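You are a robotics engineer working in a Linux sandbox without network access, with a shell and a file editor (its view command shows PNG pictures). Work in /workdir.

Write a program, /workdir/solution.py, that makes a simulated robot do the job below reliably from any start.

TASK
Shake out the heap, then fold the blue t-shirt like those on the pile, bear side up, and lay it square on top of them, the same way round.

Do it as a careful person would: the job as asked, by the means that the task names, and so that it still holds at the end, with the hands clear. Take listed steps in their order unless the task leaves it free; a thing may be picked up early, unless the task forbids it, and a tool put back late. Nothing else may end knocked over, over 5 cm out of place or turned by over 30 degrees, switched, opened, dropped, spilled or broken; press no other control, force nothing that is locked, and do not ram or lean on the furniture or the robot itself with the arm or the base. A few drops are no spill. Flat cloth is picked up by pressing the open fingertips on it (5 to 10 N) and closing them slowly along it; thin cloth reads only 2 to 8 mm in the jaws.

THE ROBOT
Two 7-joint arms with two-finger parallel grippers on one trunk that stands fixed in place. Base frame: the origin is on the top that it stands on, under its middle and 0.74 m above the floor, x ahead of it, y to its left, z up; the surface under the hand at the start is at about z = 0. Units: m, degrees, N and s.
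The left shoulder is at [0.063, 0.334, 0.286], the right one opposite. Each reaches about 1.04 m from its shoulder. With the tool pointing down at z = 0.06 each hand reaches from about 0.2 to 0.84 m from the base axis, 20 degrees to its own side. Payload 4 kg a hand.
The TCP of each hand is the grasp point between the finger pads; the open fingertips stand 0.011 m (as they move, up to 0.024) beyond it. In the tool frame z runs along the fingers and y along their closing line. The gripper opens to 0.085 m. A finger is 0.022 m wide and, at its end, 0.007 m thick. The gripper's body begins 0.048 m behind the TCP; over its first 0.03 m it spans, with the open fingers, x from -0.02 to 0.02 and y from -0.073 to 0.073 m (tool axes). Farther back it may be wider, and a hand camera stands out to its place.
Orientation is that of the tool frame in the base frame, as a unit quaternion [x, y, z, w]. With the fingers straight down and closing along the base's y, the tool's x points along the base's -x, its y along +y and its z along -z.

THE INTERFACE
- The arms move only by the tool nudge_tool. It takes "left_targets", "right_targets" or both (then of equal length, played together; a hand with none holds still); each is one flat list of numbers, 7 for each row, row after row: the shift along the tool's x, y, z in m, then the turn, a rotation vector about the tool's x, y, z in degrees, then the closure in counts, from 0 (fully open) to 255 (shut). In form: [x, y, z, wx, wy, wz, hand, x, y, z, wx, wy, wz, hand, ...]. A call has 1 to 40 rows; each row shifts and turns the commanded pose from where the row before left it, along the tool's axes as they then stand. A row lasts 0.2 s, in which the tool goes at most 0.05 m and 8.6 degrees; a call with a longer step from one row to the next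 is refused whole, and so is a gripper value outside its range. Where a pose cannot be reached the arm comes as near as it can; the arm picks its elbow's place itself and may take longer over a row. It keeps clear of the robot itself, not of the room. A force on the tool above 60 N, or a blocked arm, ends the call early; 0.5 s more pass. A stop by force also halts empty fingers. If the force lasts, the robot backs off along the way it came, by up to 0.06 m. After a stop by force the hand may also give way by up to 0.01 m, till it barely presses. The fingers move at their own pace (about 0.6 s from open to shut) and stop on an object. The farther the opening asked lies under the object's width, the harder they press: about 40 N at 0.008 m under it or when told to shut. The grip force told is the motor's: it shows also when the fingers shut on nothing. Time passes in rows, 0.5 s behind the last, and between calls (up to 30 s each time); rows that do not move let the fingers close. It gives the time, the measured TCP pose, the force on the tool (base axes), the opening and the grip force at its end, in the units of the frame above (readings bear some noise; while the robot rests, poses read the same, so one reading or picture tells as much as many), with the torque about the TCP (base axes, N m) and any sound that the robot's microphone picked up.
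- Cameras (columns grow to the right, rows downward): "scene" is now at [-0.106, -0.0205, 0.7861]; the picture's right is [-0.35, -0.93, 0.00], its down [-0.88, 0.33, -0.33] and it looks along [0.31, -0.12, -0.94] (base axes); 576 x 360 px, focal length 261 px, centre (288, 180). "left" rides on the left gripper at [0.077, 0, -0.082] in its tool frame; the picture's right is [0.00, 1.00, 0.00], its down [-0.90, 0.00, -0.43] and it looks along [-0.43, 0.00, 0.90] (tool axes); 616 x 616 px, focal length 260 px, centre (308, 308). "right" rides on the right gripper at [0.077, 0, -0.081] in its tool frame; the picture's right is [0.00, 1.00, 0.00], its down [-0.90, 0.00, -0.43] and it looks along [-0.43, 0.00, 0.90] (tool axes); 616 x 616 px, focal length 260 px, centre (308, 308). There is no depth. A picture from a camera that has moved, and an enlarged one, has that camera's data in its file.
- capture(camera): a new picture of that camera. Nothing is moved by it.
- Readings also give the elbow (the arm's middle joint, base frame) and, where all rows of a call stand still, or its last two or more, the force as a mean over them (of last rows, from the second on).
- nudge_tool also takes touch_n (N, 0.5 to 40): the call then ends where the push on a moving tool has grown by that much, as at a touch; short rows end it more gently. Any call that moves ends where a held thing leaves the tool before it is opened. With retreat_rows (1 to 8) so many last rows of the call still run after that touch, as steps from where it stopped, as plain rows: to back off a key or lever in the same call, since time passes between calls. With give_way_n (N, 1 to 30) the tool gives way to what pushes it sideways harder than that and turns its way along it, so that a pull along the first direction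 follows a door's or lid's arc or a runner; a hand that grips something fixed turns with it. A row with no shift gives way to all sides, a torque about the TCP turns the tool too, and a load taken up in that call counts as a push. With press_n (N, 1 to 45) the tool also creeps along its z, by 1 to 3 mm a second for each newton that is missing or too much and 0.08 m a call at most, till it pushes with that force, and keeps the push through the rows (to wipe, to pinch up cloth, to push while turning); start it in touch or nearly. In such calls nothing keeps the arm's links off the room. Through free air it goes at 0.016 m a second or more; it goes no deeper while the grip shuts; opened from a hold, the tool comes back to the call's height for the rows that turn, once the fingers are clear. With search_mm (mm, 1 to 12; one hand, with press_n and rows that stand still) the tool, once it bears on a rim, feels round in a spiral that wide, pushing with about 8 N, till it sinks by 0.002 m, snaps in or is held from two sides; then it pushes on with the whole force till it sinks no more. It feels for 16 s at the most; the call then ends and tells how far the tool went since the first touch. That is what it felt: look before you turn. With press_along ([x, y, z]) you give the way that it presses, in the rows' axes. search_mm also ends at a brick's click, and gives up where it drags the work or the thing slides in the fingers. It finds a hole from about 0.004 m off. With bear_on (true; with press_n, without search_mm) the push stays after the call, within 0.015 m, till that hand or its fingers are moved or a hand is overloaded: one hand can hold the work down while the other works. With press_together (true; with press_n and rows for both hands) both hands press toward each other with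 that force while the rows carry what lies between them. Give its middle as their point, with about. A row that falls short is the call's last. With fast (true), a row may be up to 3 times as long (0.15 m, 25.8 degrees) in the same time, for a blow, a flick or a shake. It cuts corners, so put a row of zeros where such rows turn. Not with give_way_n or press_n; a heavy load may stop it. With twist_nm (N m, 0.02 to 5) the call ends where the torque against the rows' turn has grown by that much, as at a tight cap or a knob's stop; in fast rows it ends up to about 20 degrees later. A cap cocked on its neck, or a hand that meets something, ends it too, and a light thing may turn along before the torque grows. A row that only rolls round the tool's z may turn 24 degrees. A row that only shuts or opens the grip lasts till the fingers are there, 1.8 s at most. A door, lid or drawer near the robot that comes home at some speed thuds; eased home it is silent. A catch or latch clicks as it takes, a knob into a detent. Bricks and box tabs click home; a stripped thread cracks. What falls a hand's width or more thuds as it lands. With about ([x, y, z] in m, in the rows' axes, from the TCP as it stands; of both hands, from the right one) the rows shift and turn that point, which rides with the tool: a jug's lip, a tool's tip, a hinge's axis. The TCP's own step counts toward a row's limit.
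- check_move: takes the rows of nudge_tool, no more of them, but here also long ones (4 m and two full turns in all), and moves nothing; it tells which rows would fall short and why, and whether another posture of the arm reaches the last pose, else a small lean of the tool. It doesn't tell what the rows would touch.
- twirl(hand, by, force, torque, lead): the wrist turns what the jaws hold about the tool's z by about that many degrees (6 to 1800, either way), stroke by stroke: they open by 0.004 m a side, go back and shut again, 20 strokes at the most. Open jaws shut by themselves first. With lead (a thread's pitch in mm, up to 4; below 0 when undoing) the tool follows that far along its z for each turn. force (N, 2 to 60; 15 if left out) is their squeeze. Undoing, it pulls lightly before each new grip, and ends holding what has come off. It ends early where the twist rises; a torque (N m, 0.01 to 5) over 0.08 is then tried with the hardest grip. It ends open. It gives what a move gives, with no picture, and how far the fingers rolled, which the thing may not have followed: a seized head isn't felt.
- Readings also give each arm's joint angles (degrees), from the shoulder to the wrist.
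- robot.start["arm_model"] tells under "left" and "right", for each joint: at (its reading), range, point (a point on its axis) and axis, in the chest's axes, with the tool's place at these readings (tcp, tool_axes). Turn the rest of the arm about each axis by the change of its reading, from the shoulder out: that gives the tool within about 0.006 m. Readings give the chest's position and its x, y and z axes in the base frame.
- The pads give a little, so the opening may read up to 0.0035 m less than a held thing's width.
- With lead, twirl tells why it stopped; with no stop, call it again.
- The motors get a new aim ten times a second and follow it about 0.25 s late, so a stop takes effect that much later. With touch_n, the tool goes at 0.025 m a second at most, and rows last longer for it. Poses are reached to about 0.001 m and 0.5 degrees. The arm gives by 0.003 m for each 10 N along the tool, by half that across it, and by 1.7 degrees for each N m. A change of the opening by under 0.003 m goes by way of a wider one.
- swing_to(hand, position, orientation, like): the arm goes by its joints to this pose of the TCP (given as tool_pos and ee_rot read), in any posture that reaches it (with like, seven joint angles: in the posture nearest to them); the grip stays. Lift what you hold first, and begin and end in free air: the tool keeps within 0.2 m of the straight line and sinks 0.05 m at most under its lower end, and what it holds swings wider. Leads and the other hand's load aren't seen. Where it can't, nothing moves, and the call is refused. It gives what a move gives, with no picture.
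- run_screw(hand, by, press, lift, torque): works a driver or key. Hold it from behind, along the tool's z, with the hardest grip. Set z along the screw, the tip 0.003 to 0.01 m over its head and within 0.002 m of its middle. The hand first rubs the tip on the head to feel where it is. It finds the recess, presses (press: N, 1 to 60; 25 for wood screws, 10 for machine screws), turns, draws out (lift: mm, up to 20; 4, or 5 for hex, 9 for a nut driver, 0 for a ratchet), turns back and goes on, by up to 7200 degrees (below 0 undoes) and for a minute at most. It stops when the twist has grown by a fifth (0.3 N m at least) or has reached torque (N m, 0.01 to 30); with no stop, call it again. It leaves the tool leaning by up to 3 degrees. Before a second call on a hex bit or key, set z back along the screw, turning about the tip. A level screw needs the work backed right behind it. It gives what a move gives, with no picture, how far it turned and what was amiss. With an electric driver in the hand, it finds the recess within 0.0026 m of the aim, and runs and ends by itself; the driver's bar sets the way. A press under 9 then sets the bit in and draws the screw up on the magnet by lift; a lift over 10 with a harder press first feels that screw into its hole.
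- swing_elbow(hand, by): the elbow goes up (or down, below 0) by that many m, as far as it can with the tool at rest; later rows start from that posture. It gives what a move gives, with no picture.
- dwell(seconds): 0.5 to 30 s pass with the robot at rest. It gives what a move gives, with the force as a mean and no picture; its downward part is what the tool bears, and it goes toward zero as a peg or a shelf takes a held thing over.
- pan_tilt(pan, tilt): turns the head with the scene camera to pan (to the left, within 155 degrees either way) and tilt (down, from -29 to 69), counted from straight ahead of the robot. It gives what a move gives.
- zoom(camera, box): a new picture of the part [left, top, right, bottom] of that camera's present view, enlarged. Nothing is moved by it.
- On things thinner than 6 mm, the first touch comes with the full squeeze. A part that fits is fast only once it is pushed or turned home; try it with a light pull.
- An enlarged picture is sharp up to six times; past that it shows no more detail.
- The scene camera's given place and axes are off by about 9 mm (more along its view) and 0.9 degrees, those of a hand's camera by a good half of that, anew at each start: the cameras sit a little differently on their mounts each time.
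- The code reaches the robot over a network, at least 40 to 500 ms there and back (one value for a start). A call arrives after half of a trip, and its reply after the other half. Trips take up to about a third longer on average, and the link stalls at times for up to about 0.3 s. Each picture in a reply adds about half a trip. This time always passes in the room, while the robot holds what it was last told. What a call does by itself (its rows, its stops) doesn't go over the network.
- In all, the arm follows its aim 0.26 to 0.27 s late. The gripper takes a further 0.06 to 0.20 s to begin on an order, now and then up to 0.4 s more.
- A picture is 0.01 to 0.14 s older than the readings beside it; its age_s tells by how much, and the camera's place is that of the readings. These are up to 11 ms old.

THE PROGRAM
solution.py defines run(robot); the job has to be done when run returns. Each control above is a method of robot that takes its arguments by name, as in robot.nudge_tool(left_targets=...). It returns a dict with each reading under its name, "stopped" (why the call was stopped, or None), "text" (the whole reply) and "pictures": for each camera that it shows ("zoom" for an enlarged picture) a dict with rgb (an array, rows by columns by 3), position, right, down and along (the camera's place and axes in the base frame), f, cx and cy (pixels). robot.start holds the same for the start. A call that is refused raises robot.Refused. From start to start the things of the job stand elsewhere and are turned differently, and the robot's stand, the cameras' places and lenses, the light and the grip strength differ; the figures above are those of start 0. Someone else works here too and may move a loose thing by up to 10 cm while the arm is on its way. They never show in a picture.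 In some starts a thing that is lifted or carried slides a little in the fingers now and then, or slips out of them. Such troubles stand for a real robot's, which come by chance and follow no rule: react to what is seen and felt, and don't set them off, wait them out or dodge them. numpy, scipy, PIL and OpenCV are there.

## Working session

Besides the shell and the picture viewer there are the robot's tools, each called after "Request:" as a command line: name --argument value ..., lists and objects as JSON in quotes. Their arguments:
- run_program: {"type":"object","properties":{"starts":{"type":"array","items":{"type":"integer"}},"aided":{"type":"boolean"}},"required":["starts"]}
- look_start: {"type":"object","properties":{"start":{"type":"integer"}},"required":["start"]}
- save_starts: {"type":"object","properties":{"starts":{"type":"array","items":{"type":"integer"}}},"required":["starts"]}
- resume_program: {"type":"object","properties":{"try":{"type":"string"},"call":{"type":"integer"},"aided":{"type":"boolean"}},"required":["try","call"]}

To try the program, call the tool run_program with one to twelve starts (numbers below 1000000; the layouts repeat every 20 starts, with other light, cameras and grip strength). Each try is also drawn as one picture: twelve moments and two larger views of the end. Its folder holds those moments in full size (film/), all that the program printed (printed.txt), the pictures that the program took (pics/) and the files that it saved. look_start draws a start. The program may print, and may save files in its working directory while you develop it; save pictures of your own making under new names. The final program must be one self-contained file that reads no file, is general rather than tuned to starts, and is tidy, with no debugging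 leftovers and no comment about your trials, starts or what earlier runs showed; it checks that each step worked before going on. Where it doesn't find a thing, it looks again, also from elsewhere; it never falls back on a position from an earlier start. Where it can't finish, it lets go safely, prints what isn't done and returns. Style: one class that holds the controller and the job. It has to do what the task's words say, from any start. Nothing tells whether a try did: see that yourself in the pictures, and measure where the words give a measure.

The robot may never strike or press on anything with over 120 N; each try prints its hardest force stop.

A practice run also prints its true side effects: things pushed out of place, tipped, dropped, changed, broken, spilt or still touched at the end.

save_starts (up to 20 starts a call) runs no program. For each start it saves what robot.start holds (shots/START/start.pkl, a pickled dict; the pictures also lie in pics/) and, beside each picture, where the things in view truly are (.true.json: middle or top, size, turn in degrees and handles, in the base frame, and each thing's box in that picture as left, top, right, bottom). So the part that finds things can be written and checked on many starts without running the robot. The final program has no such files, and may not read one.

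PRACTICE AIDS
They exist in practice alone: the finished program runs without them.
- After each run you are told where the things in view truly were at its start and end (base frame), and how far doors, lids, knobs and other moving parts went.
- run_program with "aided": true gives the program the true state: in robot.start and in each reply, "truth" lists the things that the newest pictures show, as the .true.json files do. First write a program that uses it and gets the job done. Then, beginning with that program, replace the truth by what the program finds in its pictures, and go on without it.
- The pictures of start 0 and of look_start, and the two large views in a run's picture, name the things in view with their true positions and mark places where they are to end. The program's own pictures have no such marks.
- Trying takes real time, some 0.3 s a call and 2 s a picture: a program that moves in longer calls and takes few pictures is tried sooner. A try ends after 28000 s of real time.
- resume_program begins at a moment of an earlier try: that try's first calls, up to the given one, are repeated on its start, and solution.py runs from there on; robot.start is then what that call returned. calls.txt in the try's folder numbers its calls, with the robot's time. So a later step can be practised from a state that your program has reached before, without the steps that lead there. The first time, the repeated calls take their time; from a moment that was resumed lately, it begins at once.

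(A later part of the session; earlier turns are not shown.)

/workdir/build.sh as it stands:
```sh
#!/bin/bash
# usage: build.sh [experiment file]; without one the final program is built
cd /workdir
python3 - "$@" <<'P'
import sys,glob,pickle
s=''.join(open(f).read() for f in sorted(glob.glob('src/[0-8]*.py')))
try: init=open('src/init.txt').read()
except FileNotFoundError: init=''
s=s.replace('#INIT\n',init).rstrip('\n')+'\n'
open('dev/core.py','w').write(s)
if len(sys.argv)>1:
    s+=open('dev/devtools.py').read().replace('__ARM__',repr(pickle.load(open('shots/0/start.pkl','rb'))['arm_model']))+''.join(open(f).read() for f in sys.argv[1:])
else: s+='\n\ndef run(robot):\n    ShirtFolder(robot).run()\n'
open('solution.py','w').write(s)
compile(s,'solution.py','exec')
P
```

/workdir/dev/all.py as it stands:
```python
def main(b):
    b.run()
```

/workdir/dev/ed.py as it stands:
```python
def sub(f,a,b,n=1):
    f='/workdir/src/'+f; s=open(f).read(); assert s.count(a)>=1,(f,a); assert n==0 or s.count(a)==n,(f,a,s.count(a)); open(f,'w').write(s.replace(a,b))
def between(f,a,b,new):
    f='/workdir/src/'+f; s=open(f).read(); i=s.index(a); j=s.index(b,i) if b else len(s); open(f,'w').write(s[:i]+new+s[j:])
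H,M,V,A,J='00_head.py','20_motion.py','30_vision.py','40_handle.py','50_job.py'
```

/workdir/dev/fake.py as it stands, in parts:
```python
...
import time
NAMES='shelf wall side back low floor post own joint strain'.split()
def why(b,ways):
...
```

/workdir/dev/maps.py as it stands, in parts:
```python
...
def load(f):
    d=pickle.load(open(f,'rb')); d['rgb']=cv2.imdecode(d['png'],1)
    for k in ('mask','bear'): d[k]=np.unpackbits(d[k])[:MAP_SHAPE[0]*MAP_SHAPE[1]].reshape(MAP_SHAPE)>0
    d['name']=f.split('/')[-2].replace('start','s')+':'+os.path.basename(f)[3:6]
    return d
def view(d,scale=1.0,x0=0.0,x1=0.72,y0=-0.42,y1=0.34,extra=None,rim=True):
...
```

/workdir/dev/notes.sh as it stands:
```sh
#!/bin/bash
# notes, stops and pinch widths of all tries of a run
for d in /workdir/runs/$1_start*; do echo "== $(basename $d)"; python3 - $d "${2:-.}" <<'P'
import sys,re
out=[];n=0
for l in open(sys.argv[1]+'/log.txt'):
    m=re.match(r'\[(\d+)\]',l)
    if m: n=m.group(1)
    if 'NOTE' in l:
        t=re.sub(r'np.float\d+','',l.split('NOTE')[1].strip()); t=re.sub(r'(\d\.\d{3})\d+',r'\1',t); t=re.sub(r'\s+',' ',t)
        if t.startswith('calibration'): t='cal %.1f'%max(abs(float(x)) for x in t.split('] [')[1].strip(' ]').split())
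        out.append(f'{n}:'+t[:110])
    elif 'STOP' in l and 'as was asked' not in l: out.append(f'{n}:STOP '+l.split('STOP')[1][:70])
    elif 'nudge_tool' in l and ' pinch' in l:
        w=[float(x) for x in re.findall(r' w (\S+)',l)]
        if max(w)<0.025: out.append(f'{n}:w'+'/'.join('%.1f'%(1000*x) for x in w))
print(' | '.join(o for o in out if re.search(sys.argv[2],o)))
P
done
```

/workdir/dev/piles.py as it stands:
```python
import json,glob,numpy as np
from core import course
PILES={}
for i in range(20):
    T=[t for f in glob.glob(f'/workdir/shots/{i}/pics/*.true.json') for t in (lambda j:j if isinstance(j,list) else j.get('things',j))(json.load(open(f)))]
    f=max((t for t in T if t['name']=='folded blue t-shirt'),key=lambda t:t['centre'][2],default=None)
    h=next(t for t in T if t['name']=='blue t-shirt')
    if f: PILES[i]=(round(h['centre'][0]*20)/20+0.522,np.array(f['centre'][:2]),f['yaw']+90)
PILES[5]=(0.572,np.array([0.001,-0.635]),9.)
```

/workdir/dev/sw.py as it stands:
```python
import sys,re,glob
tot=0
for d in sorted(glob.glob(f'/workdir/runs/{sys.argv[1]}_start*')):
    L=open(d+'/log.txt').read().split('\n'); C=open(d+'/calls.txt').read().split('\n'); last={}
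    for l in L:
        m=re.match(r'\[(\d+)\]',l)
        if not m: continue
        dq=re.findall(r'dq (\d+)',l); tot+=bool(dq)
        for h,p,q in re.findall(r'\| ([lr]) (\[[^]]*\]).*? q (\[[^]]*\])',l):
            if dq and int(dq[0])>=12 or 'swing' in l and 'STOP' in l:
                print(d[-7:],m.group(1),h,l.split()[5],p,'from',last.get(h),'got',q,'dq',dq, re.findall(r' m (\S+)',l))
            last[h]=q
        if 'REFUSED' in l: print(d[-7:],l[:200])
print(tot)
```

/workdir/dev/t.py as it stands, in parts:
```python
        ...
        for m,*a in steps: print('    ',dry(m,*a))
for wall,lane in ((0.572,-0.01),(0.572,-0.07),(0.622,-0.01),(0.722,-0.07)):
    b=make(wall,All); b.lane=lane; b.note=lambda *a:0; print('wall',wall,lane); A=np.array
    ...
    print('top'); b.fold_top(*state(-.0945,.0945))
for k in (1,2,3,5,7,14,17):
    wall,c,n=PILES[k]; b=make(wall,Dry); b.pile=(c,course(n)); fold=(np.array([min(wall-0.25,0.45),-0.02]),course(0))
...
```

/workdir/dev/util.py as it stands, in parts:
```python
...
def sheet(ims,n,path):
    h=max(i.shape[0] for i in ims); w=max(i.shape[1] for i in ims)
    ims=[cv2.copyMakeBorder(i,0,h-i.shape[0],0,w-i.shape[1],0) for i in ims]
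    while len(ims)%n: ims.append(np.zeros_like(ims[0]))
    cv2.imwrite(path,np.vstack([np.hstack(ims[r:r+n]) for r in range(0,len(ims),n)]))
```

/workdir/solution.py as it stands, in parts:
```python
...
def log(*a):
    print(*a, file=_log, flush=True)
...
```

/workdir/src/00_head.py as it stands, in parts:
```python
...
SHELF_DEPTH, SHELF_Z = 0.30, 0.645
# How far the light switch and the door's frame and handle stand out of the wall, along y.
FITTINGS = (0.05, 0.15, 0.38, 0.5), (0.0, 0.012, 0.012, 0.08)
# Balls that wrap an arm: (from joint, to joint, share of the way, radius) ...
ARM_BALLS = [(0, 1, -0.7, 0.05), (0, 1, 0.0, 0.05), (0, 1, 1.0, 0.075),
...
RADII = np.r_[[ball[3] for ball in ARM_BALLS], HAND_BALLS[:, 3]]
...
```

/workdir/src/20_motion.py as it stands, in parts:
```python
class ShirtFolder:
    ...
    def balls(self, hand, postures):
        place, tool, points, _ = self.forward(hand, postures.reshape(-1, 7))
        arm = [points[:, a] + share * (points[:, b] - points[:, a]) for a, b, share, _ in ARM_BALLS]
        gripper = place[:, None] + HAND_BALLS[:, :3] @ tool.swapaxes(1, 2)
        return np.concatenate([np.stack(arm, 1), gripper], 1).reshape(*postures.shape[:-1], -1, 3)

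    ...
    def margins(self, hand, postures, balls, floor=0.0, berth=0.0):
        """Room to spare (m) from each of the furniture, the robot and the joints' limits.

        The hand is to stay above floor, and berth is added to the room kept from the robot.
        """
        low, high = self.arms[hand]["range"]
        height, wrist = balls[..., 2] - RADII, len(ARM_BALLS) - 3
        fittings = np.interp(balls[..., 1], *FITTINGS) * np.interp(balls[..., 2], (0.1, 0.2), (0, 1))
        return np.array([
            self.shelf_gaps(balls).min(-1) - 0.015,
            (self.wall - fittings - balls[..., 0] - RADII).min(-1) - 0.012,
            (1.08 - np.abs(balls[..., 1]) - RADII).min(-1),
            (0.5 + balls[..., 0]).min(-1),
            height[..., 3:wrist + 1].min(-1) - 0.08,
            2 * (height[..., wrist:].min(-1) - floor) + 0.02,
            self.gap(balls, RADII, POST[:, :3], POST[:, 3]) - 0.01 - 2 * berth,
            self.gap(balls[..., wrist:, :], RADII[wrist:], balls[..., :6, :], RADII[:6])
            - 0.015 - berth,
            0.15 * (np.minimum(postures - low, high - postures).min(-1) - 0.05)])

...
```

View /workdir/pics/a.png

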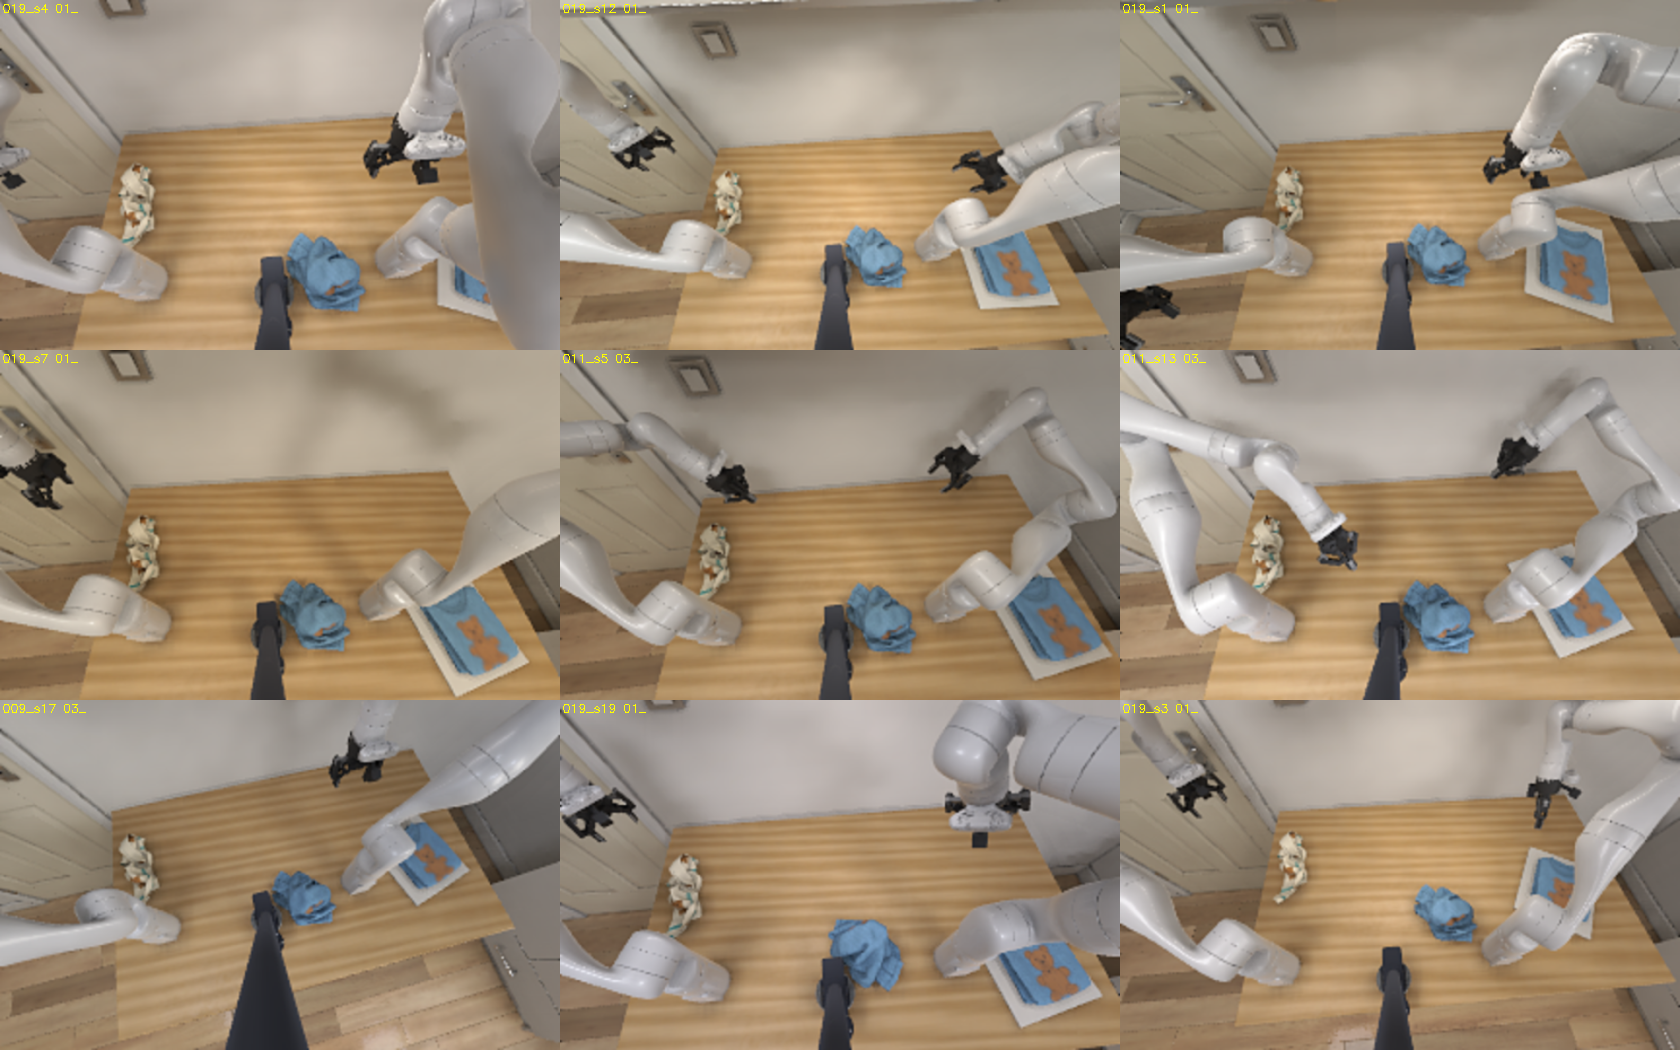

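```bash
cd /workdir; python3 - <<'P'
import sys; sys.path.insert(0,'dev')
from ed import *
sub(M,'''        fittings = np.interp(balls[..., 1], *FITTINGS) * np.interp(balls[..., 2], (0.1, 0.2), (0, 1))
''','''        handle = balls - np.clip(balls, *(DOOR_HANDLE + [self.wall, 0, 0]))
''')
sub(M,'''            (self.wall - fittings - balls[..., 0] - RADII).min(-1) - 0.012,
''','''            (self.wall - balls[..., 0] - RADII).min(-1) - 0.012,
            (np.linalg.norm(handle, axis=-1) - RADII).min(-1) - 0.012 - berth,
''')
between(H,'# How far the light switch','# Balls that wrap','''# The box round the handle of the door beside the table, x counted from the wall.
DOOR_HANDLE = np.array([(-0.07, 0.55, 0.28), (0.1, 1.0, 0.33)])
''')
P
sed -i "s/shelf wall side/shelf wall handle side/" dev/fake.py; ./build.sh dev/all.py; sed -i 's/^for k in (1,2,3,5,7,14,17)/for k in ()/; s/,(0.622,-0.01),(0.722,-0.07))/,(0.572,-0.03))/' dev/t.py; python3 dev/t.py | cut -c1-150
```

```text
wall 0.572 -0.01
D 0.029 #5 1.7s l:wall@37/38=0.029 [0,0,0,0,0,0,0,0,0,0] r:wall@37/38=0.029 [0,0,0,0,0,0,0,0,0,0] arms 0.153
side1
     0.022 #0 1.2s l:shelf@0/17=0.023 [14,8,3,3,4,3,1] r:wall@11/17=0.030 [1,4,2,3,3,2,2] arms 0.022
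     0.023 #0 1.1s l:shelf@0/18=0.023 [6,6,5,4,3,1,3] r:joint@13/18=0.028 [4,6,3,2,1,1,1] arms 0.026
     0.021 #0 0.7s l:handle@5/17=0.021 [6,6,4,3,6,4,8] r:wall@10/17=0.028 [0,0,0,1,0,0,0] arms 0.032
side2
     0.020 #3 0.8s l:wall@12/17=0.031 [0,0,0,0,0,0,0] r:wall@0/17=0.020 [6,6,4,3,3,2,2] arms 0.021
     0.022 #3 0.9s l:joint@14/17=0.033 [0,0,0,0,0,0,0] r:wall@3/17=0.022 [6,6,1,2,0,0,0] arms 0.033
     0.022 #3 0.8s l:wall@11/18=0.028 [3,7,3,2,1,1,1] r:wall@3/18=0.022 [5,4,3,3,2,1,1] arms 0.025
top
     0.020 #3 1.1s l:joint@2/23=0.023 [3,4,3,2,2,2,2] r:low@3/23=0.020 [2,2,1,1,1,1,2] arms 0.084
     0.020 #1 1.0s l:shelf@16/24=0.020 [0,0,2,3,4,2,3] r:joint@22/24=0.026 [1,0,1,1,2,3,4] arms 0.048
     -0.048 #1 2.4s l:joint@3/20=0.013 [20,9,6,3,4,6,10] r:strain@18/20=-0.048 [18,11,8,3,4,8,12] arms 0.089
wall 0.572 -0.07
D 0.026 #5 1.8s l:wall@3/40=0.026 [0,0,0,0,0,0,0,0,0,0] r:wall@39/40=0.029 [0,0,0,0,0,0,0,0,0,0] arms 0.153
side1
     0.013 #0 1.5s l:wall@3/18=0.013 [7,5,7,6,5,3,2] r:joint@16/18=0.029 [1,1,1,1,1,1,1] arms 0.025
     0.026 #0 1.0s l:wall@3/18=0.026 [6,6,8,5,3,2,2] r:joint@13/18=0.027 [6,8,4,2,1,1,3] arms 0.027
     0.022 #0 0.9s l:wall@0/17=0.022 [7,6,6,8,2,3,2] r:joint@15/17=0.029 [0,0,0,0,0,0,0] arms 0.028
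side2
     0.016 #3 1.9s l:wall@11/17=0.039 [10,5,1,1,1,1,1] r:wall@3/17=0.026 [8,8,5,4,4,2,2] arms 0.016
     0.018 #3 1.1s l:wall@10/17=0.032 [10,3,9,5,3,2,2] r:wall@3/17=0.023 [7,6,4,3,2,1,1] arms 0.018
     0.016 #3 1.0s l:strain@9/18=0.043 [4,2,5,3,2,2,1] r:wall@3/18=0.022 [9,4,5,4,2,1,1] arms 0.016
top
     0.022 #3 1.1s l:shelf@7/22=0.028 [0,0,3,2,2,1,1] r:joint@3/22=0.022 [8,5,7,4,7,5,11] arms 0.080
     0.018 #3 0.9s l:wall@20/25=0.031 [0,0,0,0,0,0,0] r:joint@23/25=0.018 [0,0,0,0,0,0,0] arms 0.055
     0.012 #3 2.0s l:joint@4/22=0.012 [16,4,10,5,3,3,2] r:joint@4/22=0.013 [29,11,13,11,11,10,12] arms 0.075
wall 0.572 -0.03
D 0.029 #5 1.7s l:wall@37/38=0.029 [0,0,0,0,0,0,0,0,0,0] r:wall@37/38=0.029 [0,0,0,0,0,0,0,0,0,0] arms 0.153
side1
     0.020 #0 1.1s l:handle@12/17=0.023 [8,8,4,5,7,6,5] r:wall@11/17=0.029 [4,6,4,3,3,2,1] arms 0.020
     0.022 #0 0.8s l:shelf@0/18=0.022 [5,5,4,3,2,1,2] r:joint@17/18=0.030 [3,5,2,1,0,0,0] arms 0.027
     0.024 #0 0.9s l:shelf@0/17=0.024 [14,7,1,3,4,7,5] r:wall@10/17=0.029 [0,0,0,1,1,0,0] arms 0.029
side2
     0.021 #3 0.9s l:wall@10/17=0.038 [1,0,0,0,0,0,0] r:wall@3/17=0.021 [6,6,2,2,2,0,0] arms 0.023
     0.021 #3 0.8s l:wall@10/17=0.026 [1,0,1,2,3,2,2] r:wall@3/17=0.021 [5,5,3,3,2,2,2] arms 0.024
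     0.021 #3 1.1s l:wall@11/18=0.032 [3,2,4,4,4,2,2] r:wall@3/18=0.024 [6,5,5,4,3,2,2] arms 0.021
top
     0.021 #3 1.3s l:joint@2/22=0.024 [1,1,2,2,2,2,2] r:joint@2/22=0.021 [2,2,2,1,1,1,1] arms 0.087
     0.020 #1 0.9s l:shelf@16/25=0.020 [0,0,1,2,3,1,1] r:joint@23/25=0.026 [0,0,1,2,4,6,8] arms 0.043
     -0.108 #1 1.5s l:joint@3/20=0.015 [22,9,9,7,6,11,13] r:strain@18/20=-0.108 [23,11,10,6,7,9,10] arms 0.083
```

Request:
run_program --starts '[1,5,6,7,9,10,11,13,15,16,17,18]' --aided true

```text
start 1: the program ran to its end; ended at 399 s after 169 calls; force stops 0; side effects: tee is still touched; picture: runs/020_start1/film.png
truly, at the start (base frame, m): blue t-shirt middle [0.041, -0.137, 0.032], its own corners (two of the hem, then the upper outer ends) [[0.046, -0.216, 0.001], [0.036, -0.144, 0.001], [0.139, -0.088, 0.001], [-0.036, -0.192, 0.001]], the middle of its top edge [0.063, -0.053, 0.005], 21% lying open; folded blue t-shirt middle [-0.011, -0.568, 0.04], turned -112.0 degrees
truly, at the end (base frame, m): blue t-shirt middle [0.372, -0.04, 0.006], its own corners (two of the hem, then the upper outer ends) [[0.585, 0.07, -0.005], [0.533, -0.208, 0.024], [0.25, -0.196, 0.008], [0.261, 0.089, 0.019]], the middle of its top edge [0.175, -0.014, 0.002], 81% lying open; guest towel middle [0.297, 0.399, 0.023], its own corners [[0.422, 0.428, 0.001], [0.309, 0.441, 0.004], [0.151, 0.456, 0.003], [0.284, 0.357, 0.017]], 18% lying open
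lf.goal[hand][0][2] < 0.15),) for hand in hands})
              ^^^^^^^^^^^^^^^^^^^^^^^^^^^^^^^^^^^^^^^^^^^^^^^^^^^^^^^^^^^^^^^^^^^^^^^^^^^^^^^^^^^^^^^^^^^^
  File "solution.py", line 579, in move
    raise Trouble("the arms have no room to go on")
<run_path>.Trouble: the arms have no room to go on

start 5: the program ran to its end; ended at 1787 s after 710 calls; force stops 0; side effects: none; picture: runs/020_start5/film.png
truly, at the start (base frame, m): blue t-shirt middle [0.041, -0.137, 0.032], its own corners (two of the hem, then the upper outer ends) [[0.046, -0.216, 0.001], [0.036, -0.144, 0.001], [0.139, -0.088, 0.001], [-0.036, -0.192, 0.001]], the middle of its top edge [0.063, -0.053, 0.005], 21% lying open
truly, at the end (base frame, m): blue t-shirt middle [-0.025, -0.657, 0.063], its own corners (two of the hem, then the upper outer ends) [[0.08, -0.577, 0.067], [0.075, -0.75, 0.021], [-0.067, -0.664, 0.056], [0.013, -0.595, 0.089]], the middle of its top edge [0.069, -0.647, 0.066], 26% lying open; guest towel middle [0.297, 0.399, 0.023], its own corners [[0.422, 0.428, 0.001], [0.309, 0.441, 0.004], [0.151, 0.456, 0.003], [0.284, 0.357, 0.017]], 18% lying open; folded blue t-shirt middle [0.01, -0.624, 0.019], turned -84.0 degrees; stacking board middle [0.006, -0.63, 0.005], turned -82.0 degrees; folded blue t-shirt middle [-0.019, -0.636, 0.04], turned -83.0 degrees

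start 6: the program ran to its end; ended at 1824 s after 712 calls; force stops 0; side effects: none; picture: runs/020_start6/film.png
truly, at the start (base frame, m): blue t-shirt middle [0.191, -0.187, 0.032], its own corners (two of the hem, then the upper outer ends) [[0.196, -0.266, 0.001], [0.186, -0.194, 0.001], [0.289, -0.137, 0.001], [0.114, -0.242, 0.001]], the middle of its top edge [0.213, -0.103, 0.005], 21% lying open; folded blue t-shirt middle [0.194, -0.617, 0.04], turned -63.0 degrees; folded blue t-shirt middle [0.201, -0.613, 0.019], turned -66.0 degrees; stacking board middle [0.197, -0.611, 0.005], turned -64.0 degrees; guest towel middle [0.447, 0.349, 0.023], its own corners [[0.572, 0.378, 0.001], [0.459, 0.391, 0.004], [0.301, 0.406, 0.003], [0.434, 0.307, 0.017]], 18% lying open
truly, at the end (base frame, m): blue t-shirt middle [0.19, -0.615, 0.064], its own corners (two of the hem, then the upper outer ends) [[0.283, -0.542, 0.05], [0.31, -0.6, 0.056], [0.182, -0.665, 0.065], [0.185, -0.618, 0.056]], the middle of its top edge [0.277, -0.582, 0.057], 28% lying open; guest towel middle [0.447, 0.349, 0.023], its own corners [[0.572, 0.378, 0.001], [0.459, 0.391, 0.004], [0.301, 0.406, 0.003], [0.434, 0.307, 0.017]], 18% lying open; folded blue t-shirt middle [0.198, -0.614, 0.019], turned -66.0 degrees; folded blue t-shirt middle [0.181, -0.624, 0.04], turned -63.0 degrees; stacking board middle [0.197, -0.611, 0.005], turned -64.0 degrees

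start 7: the program ran to its end; ended at 1841 s after 724 calls; force stops 0; side effects: none; picture: runs/020_start7/film.png
truly, at the start (base frame, m): blue t-shirt middle [0.041, -0.137, 0.032], its own corners (two of the hem, then the upper outer ends) [[0.046, -0.216, 0.001], [0.036, -0.144, 0.001], [0.139, -0.088, 0.001], [-0.036, -0.192, 0.001]], the middle of its top edge [0.063, -0.053, 0.005], 21% lying open; folded blue t-shirt middle [-0.027, -0.576, 0.04], turned -75.0 degrees; folded blue t-shirt middle [-0.017, -0.563, 0.019], turned -78.0 degrees
truly, at the end (base frame, m): blue t-shirt middle [-0.041, -0.565, 0.063], its own corners (two of the hem, then the upper outer ends) [[0.06, -0.466, 0.061], [0.097, -0.563, 0.057], [-0.044, -0.596, 0.056], [-0.08, -0.497, 0.061]], the middle of its top edge [0.026, -0.566, 0.056], 30% lying open; guest towel middle [0.297, 0.399, 0.023], its own corners [[0.422, 0.428, 0.001], [0.309, 0.441, 0.004], [0.151, 0.456, 0.003], [0.284, 0.357, 0.017]], 18% lying open; folded blue t-shirt middle [-0.034, -0.578, 0.04], turned -74.0 degrees; folded blue t-shirt middle [-0.019, -0.564, 0.019], turned -77.0 degrees; stacking board middle [-0.023, -0.57, 0.005], turned -76.0 degrees

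start 9: the program ran to its end; ended at 547 s after 249 calls; force stops 0; side effects: none; picture: runs/020_start9/film.png
truly, at the start (base frame, m): blue t-shirt middle [0.109, -0.093, 0.032], its own corners (two of the hem, then the upper outer ends) [[0.105, -0.014, 0.001], [0.114, -0.086, 0.001], [0.011, -0.142, 0.001], [0.186, -0.038, 0.001]], the middle of its top edge [0.087, -0.177, 0.005], 20% lying open; folded blue t-shirt middle [0.072, -0.561, 0.04], turned -73.0 degrees; folded blue t-shirt middle [0.082, -0.55, 0.019], turned -75.0 degrees; stacking board middle [0.076, -0.555, 0.005], turned -74.0 degrees
truly, at the end (base frame, m): blue t-shirt middle [0.065, -0.565, 0.062], its own corners (two of the hem, then the upper outer ends) [[0.19, -0.521, 0.056], [0.212, -0.56, 0.051], [0.04, -0.57, 0.056], [-0.019, -0.516, 0.066]], the middle of its top edge [0.131, -0.555, 0.073], 30% lying open; guest towel middle [0.347, 0.449, 0.023], its own corners [[0.472, 0.478, 0.001], [0.359, 0.491, 0.004], [0.201, 0.506, 0.003], [0.334, 0.407, 0.017]], 18% lying open; folded blue t-shirt middle [0.072, -0.561, 0.04], turned -73.0 degrees; folded blue t-shirt middle [0.082, -0.55, 0.019], turned -75.0 degrees; stacking board middle [0.076, -0.555, 0.005], turned -74.0 degrees

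start 10: the program ran to its end; ended at 620 s after 245 calls; force stops 0; side effects: none; picture: runs/020_start10/film.png
truly, at the start (base frame, m): blue t-shirt middle [0.109, -0.093, 0.032], its own corners (two of the hem, then the upper outer ends) [[0.105, -0.014, 0.001], [0.114, -0.086, 0.001], [0.011, -0.142, 0.001], [0.186, -0.038, 0.001]], the middle of its top edge [0.087, -0.177, 0.005], 20% lying open; folded blue t-shirt middle [0.082, -0.535, 0.04], turned -90.0 degrees; folded blue t-shirt middle [0.092, -0.532, 0.019], turned -93.0 degrees; stacking board middle [0.088, -0.53, 0.005], turned -91.0 degrees
truly, at the end (base frame, m): blue t-shirt middle [0.06, -0.533, 0.064], its own corners (two of the hem, then the upper outer ends) [[0.209, -0.526, 0.06], [0.208, -0.568, 0.057], [0.054, -0.574, 0.067], [0.03, -0.491, 0.069]], the middle of its top edge [0.13, -0.537, 0.056], 29% lying open; guest towel middle [0.347, 0.449, 0.023], its own corners [[0.472, 0.478, 0.001], [0.359, 0.491, 0.004], [0.201, 0.506, 0.003], [0.334, 0.407, 0.017]], 18% lying open; folded blue t-shirt middle [0.079, -0.534, 0.04], turned -90.0 degrees; folded blue t-shirt middle [0.092, -0.532, 0.019], turned -93.0 degrees; stacking board middle [0.088, -0.53, 0.005], turned -91.0 degrees

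start 11: the program ran to its end; ended at 4 s after 3 calls; force stops 1, the hardest at 60 N; side effects: none; picture: runs/020_start11/film.png
truly, at the start (base frame, m): blue t-shirt middle [0.059, -0.143, 0.032], its own corners (two of the hem, then the upper outer ends) [[0.055, -0.064, 0.001], [0.064, -0.136, 0.001], [-0.039, -0.192, 0.001], [0.136, -0.088, 0.001]], the middle of its top edge [0.037, -0.227, 0.005], 20% lying open; folded blue t-shirt middle [0.067, -0.559, 0.04], turned -89.0 degrees; folded blue t-shirt middle [0.077, -0.555, 0.019], turned -91.0 degrees; stacking board middle [0.072, -0.555, 0.005], turned -90.0 degrees
truly, at the end (base frame, m): blue t-shirt middle [0.059, -0.143, 0.032], its own corners (two of the hem, then the upper outer ends) [[0.055, -0.064, 0.001], [0.064, -0.136, 0.001], [-0.039, -0.192, 0.001], [0.136, -0.088, 0.001]], the middle of its top edge [0.037, -0.227, 0.005], 20% lying open; folded blue t-shirt middle [0.067, -0.559, 0.04], turned -89.0 degrees; folded blue t-shirt middle [0.077, -0.555, 0.019], turned -91.0 degrees; stacking board middle [0.072, -0.555, 0.005], turned -90.0 degrees
.swing(hand, posture)
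    ~~~~~~~~~~^^^^^^^^^^^^^^^
  File "solution.py", line 380, in swing
    raise Trouble(reply["stopped"])
<run_path>.Trouble: stopped (left hand): the force on the tool passed its limit at 60 N (the readings are from after the stop); the commanded pose is now the measured one

start 13: the program ran to its end; ended at 1296 s after 542 calls; force stops 0; side effects: none; picture: runs/020_start13/film.png
truly, at the start (base frame, m): blue t-shirt middle [0.041, -0.137, 0.032], its own corners (two of the hem, then the upper outer ends) [[0.045, -0.216, 0.001], [0.036, -0.144, 0.001], [0.139, -0.088, 0.001], [-0.036, -0.192, 0.001]], the middle of its top edge [0.063, -0.053, 0.005], 21% lying open; folded blue t-shirt middle [0.074, -0.551, 0.04], turned -76.0 degrees; folded blue t-shirt middle [0.084, -0.539, 0.019], turned -78.0 degrees; stacking board middle [0.078, -0.546, 0.005], turned -77.0 degrees
truly, at the end (base frame, m): blue t-shirt middle [0.063, -0.551, 0.066], its own corners (two of the hem, then the upper outer ends) [[0.117, -0.49, 0.077], [0.154, -0.602, 0.059], [0.035, -0.541, 0.065], [0.068, -0.493, 0.067]], the middle of its top edge [0.149, -0.519, 0.081], 25% lying open; guest towel middle [0.297, 0.399, 0.023], its own corners [[0.422, 0.428, 0.001], [0.309, 0.44, 0.004], [0.151, 0.456, 0.003], [0.284, 0.356, 0.017]], 18% lying open; folded blue t-shirt middle [0.075, -0.541, 0.019], turned -78.0 degrees; stacking board middle [0.078, -0.546, 0.005], turned -77.0 degrees; folded blue t-shirt middle [0.045, -0.559, 0.04], turned -75.0 degrees

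start 15: the program ran to its end; ended at 1959 s after 755 calls; force stops 0; side effects: none; picture: runs/020_start15/film.png
truly, at the start (base frame, m): blue t-shirt middle [0.041, -0.137, 0.032], its own corners (two of the hem, then the upper outer ends) [[0.046, -0.216, 0.001], [0.036, -0.144, 0.001], [0.139, -0.088, 0.001], [-0.036, -0.192, 0.001]], the middle of its top edge [0.063, -0.053, 0.005], 21% lying open; folded blue t-shirt middle [-0.007, -0.575, 0.04], turned -87.0 degrees
truly, at the end (base frame, m): blue t-shirt middle [-0.03, -0.571, 0.067], its own corners (two of the hem, then the upper outer ends) [[0.04, -0.547, 0.058], [0.057, -0.602, 0.055], [-0.06, -0.633, 0.066], [-0.068, -0.493, 0.073]], the middle of its top edge [0.081, -0.594, 0.071], 24% lying open; guest towel middle [0.297, 0.399, 0.023], its own corners [[0.422, 0.428, 0.001], [0.309, 0.441, 0.004], [0.151, 0.456, 0.003], [0.284, 0.357, 0.017]], 18% lying open; folded blue t-shirt middle [-0.005, -0.57, 0.019], turned -90.0 degrees; stacking board middle [-0.002, -0.57, 0.005], turned -88.0 degrees; folded blue t-shirt middle [-0.058, -0.579, 0.04], turned -85.0 degrees

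start 16: the program ran to its end; ended at 493 s after 222 calls; force stops 0; side effects: none; picture: runs/020_start16/film.png
truly, at the start (base frame, m): blue t-shirt middle [0.191, -0.187, 0.032], its own corners (two of the hem, then the upper outer ends) [[0.196, -0.266, 0.001], [0.186, -0.194, 0.001], [0.289, -0.137, 0.001], [0.114, -0.242, 0.001]], the middle of its top edge [0.213, -0.103, 0.005], 21% lying open; folded blue t-shirt middle [0.135, -0.613, 0.04], turned -65.0 degrees; folded blue t-shirt middle [0.142, -0.607, 0.019], turned -68.0 degrees; stacking board middle [0.138, -0.607, 0.005], turned -66.0 degrees
truly, at the end (base frame, m): blue t-shirt middle [0.099, -0.627, 0.068], its own corners (two of the hem, then the upper outer ends) [[0.185, -0.587, 0.074], [0.186, -0.593, 0.056], [0.07, -0.642, 0.057], [0.113, -0.636, 0.061]], the middle of its top edge [0.171, -0.593, 0.068], 26% lying open; guest towel middle [0.447, 0.349, 0.023], its own corners [[0.572, 0.378, 0.001], [0.459, 0.391, 0.004], [0.301, 0.406, 0.003], [0.434, 0.307, 0.017]], 18% lying open; folded blue t-shirt middle [0.139, -0.608, 0.019], turned -68.0 degrees; folded blue t-shirt middle [0.125, -0.617, 0.04], turned -66.0 degrees; stacking board middle [0.138, -0.607, 0.005], turned -66.0 degrees

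start 17: the program ran to its end; ended at 2554 s after 1000 calls; force stops 0; side effects: none; picture: runs/020_start17/film.png
truly, at the start (base frame, m): blue t-shirt middle [0.041, -0.137, 0.032], its own corners (two of the hem, then the upper outer ends) [[0.046, -0.216, 0.001], [0.036, -0.144, 0.001], [0.139, -0.088, 0.001], [-0.036, -0.192, 0.001]], the middle of its top edge [0.063, -0.053, 0.005], 21% lying open; folded blue t-shirt middle [0.091, -0.591, 0.04], turned -72.0 degrees; folded blue t-shirt middle [0.1, -0.58, 0.019], turned -74.0 degrees; stacking board middle [0.094, -0.585, 0.005], turned -73.0 degrees
truly, at the end (base frame, m): blue t-shirt middle [0.354, -0.069, 0.008], its own corners (two of the hem, then the upper outer ends) [[0.545, -0.011, 0.023], [0.54, -0.168, 0.001], [0.245, -0.203, 0.001], [0.239, 0.009, 0.032]], the middle of its top edge [0.163, -0.055, 0.002], 65% lying open; guest towel middle [0.297, 0.399, 0.023], its own corners [[0.422, 0.428, 0.001], [0.309, 0.441, 0.004], [0.151, 0.456, 0.003], [0.284, 0.357, 0.017]], 18% lying open; folded blue t-shirt middle [0.091, -0.591, 0.04], turned -72.0 degrees; folded blue t-shirt middle [0.1, -0.58, 0.019], turned -74.0 degrees; stacking board middle [0.094, -0.585, 0.005], turned -73.0 degrees
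ld_up()
  File "solution.py", line 1141, in fold_up
    count, body = self.sides_folded(shirt)
                  ~~~~~~~~~~~~~~~~~^^^^^^^
  File "solution.py", line 1130, in sides_folded
    raise Trouble("the shirt did not fold as it should")
<run_path>.Trouble: the shirt did not fold as it should

start 18: the program ran to its end; ended at 1507 s after 616 calls; force stops 0; side effects: none; picture: runs/020_start18/film.png
truly, at the start (base frame, m): blue t-shirt middle [0.041, -0.137, 0.032], its own corners (two of the hem, then the upper outer ends) [[0.045, -0.216, 0.001], [0.036, -0.144, 0.001], [0.139, -0.088, 0.001], [-0.036, -0.192, 0.001]], the middle of its top edge [0.063, -0.053, 0.005], 21% lying open; folded blue t-shirt middle [-0.012, -0.594, 0.04], turned -111.0 degrees; folded blue t-shirt middle [-0.003, -0.59, 0.019], turned -114.0 degrees
truly, at the end (base frame, m): blue t-shirt middle [-0.011, -0.604, 0.068], its own corners (two of the hem, then the upper outer ends) [[0.081, -0.63, 0.067], [0.052, -0.641, 0.047], [-0.034, -0.626, 0.059], [0.013, -0.592, 0.065]], the middle of its top edge [0.077, -0.636, 0.061], 24% lying open; guest towel middle [0.297, 0.399, 0.023], its own corners [[0.422, 0.428, 0.001], [0.309, 0.44, 0.004], [0.151, 0.456, 0.003], [0.284, 0.356, 0.017]], 18% lying open; folded blue t-shirt middle [-0.005, -0.589, 0.019], turned -114.0 degrees; stacking board middle [-0.006, -0.592, 0.005], turned -113.0 degrees; folded blue t-shirt middle [-0.061, -0.575, 0.04], turned -107.0 degrees
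```

```bash
cd /workdir; dev/notes.sh 020 'trouble|again|STOP|tilt|stacked' | cut -c1-900; python3 dev/sw.py 020 | cut -c1-200
```

```text
== 020_start1
0:tilt 0 | 149:STOP  stopped in row 4 (left hand): the held thing left the tool; the comma | 149:trouble stopped in row 4 (left hand): the held thing left the tool; the commanded pose is now the measured one | 169:trouble the arms have no room to go on | 169:again the arms have no room to go on
== 020_start10
0:tilt 15 | 244:stacked ((0.004), (0.001)) -3.645 [0.243 0.193]
== 020_start11
0:tilt 0 | 3:STOP  stopped (left hand): the force on the tool passed its limit at 60 N (
== 020_start13
0:tilt 0 | 540:stacked ((-0.013), (-0.002)) -0.048 [0.226 0.197]
== 020_start15
0:tilt 15 | 204:again the shirt did not fold as it should | 625:again the shirt could not be shaken out flat | 753:stacked ((-0.023), (0.005)) 1.478 [0.237 0.188]
== 020_start16
0:tilt 15 | 220:stacked ((-0.005), (0.007)) -4.412 [0.228 0.195]
== 020_start17
0:tilt 15 | 407:again the shirt did not fold as it should | 617:again the shirt did not fold as it should | 993:again the shirt did not fold as it should
== 020_start18
0:tilt 15 | 429:trouble the left hand holds no cloth | 430:STOP  stopped in row 6 (left hand): the held thing left the tool; the comma | 488:again the shirt could not be shaken out flat | 615:stacked ((-0.013), (-0.005)) 8.771 [0.267 0.189]
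== 020_start5
0:tilt 15 | 195:again the shirt did not fold as it should | 464:again the shirt did not fold as it should | 666:trouble the arms have no room to go on | 709:stacked ((-0.011), (-0.006)) 0.313 [0.224 0.209]
== 020_start6
0:tilt 0 | 159:again the shirt did not fold as it should | 221:trouble the left hand caught no cloth | 232:trouble the left hand caught no cloth | 244:trouble the left hand caught no cloth | 257:trouble the left hand caught no cloth | 268:trouble the left hand caught no cloth | 280:trouble the left hand caught no cloth | 292:trouble the left hand caught no cloth | 302:trouble the left hand caught no cloth | 313:trouble the left hand caught no cloth | 325:trouble the left hand caught no cloth | 336:trouble the left hand caught no cloth | 348:trouble the left hand caught no cloth | 424:again the shirt could not be shaken out flat | 528:STOP  stopped in row 12 (left hand): the held thing left the tool; the comm | 528:trouble stopped in row 12 (left hand): the held thing left the tool; the commanded pose is now the measured on | 710:stacked ((-0.000), (0.004)) -0.495 [0.237 0.206]
== 020_start7
0:tilt 0 | 211:again the shirt did not fold as it should | 415:again the shirt did not fold as it should | 722:stacked ((0.006), (0.010)) 1.949 [0.229 0.198]
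== 020_start9
0:tilt 0 | 248:stacked ((0.012), (-0.002)) -6.243 [0.23 0.205]
start10 154 l approach<pinch [0.2535, 0.2568, 0.2996] from [-53, 89, -114, 104, 22, 96, -24] got [-55, 78, -98, 104, 8, 94, 7] dq ['28'] ['0.053']
start11 3 l duck<get_ready [0.5298, -0.0807, 0.2164] from None got [42, 53, 4, 39, -3, 93, 140] dq ['2'] ['-0.049']
start15 433 r park<look [0.0925, -0.2299, 0.7769] from [56, -34, -21, 110, 16, 79, -143] got [-10, -40, 33, 74, -68, 114, -74] dq ['81'] ['-0.001']
start15 445 r approach<pinch [0.1638, 0.1112, 0.2257] from [-36, 86, -112, 125, 89, 69, 39] got [-2, 92, -106, 141, 122, 47, 102] dq ['12'] ['0.003']
start17 277 l approach<pinch [0.4121, 0.2513, 0.3039] from [-86, 63, -105, 108, 60, 94, 9] got [-87, 67, -100, 126, 13, 32, 84] dq ['56'] ['0.042']
start17 378 l park<look [0.4874, 0.04, 0.453] from [-37, 93, -88, 126, 126, 36, 78] got [-53, 44, -84, 123, 73, -28, 102] dq ['62'] ['-0.014']
3163
```

```bash
cd /workdir; cat > dev/m3.py <<'P'
# all head maps of tries: m3.py SCALE COLS RUN start[:from[:to]] ...
import sys,re; sys.path.insert(0,'/workdir/dev')
from maps import *
scale,cols,run=float(sys.argv[1]),int(sys.argv[2]),sys.argv[3]; ims=[]
for a in sys.argv[4:]:
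    s,lo,hi=(a.split(':')+['',''])[:3]; d=f'/workdir/runs/{run}_start{s}'
    looks={int(re.match(r'\[(\d+)\]',l).group(1)) for l in open(d+'/log.txt') if re.match(r'\[\d+\] zoom',l)}
    num=lambda f:int(re.findall(r'map(\d+)',f)[0])
    fs=[f for f in sorted(glob.glob(d+'/map*.pkl'),key=num) if num(f) in looks][1:]
    row=[]
    for f in fs:
        if int(lo or 0)<=num(f)<=int(hi or 9999):
            D=load(f); w=min(D['wall'],0.69); row.append(cv2.resize(view(D,scale,w-0.5,w+0.02,-0.34,0.28,rim=False),(int(310*scale),int(260*scale))))
    if row: ims+=row+[0*row[0]]*(-len(row)%cols)
util.sheet(ims,cols,'/workdir/pics/a.png')
P
python3 dev/m3.py 0.6 10 020 5 6 17
```

```text
(no output)
```

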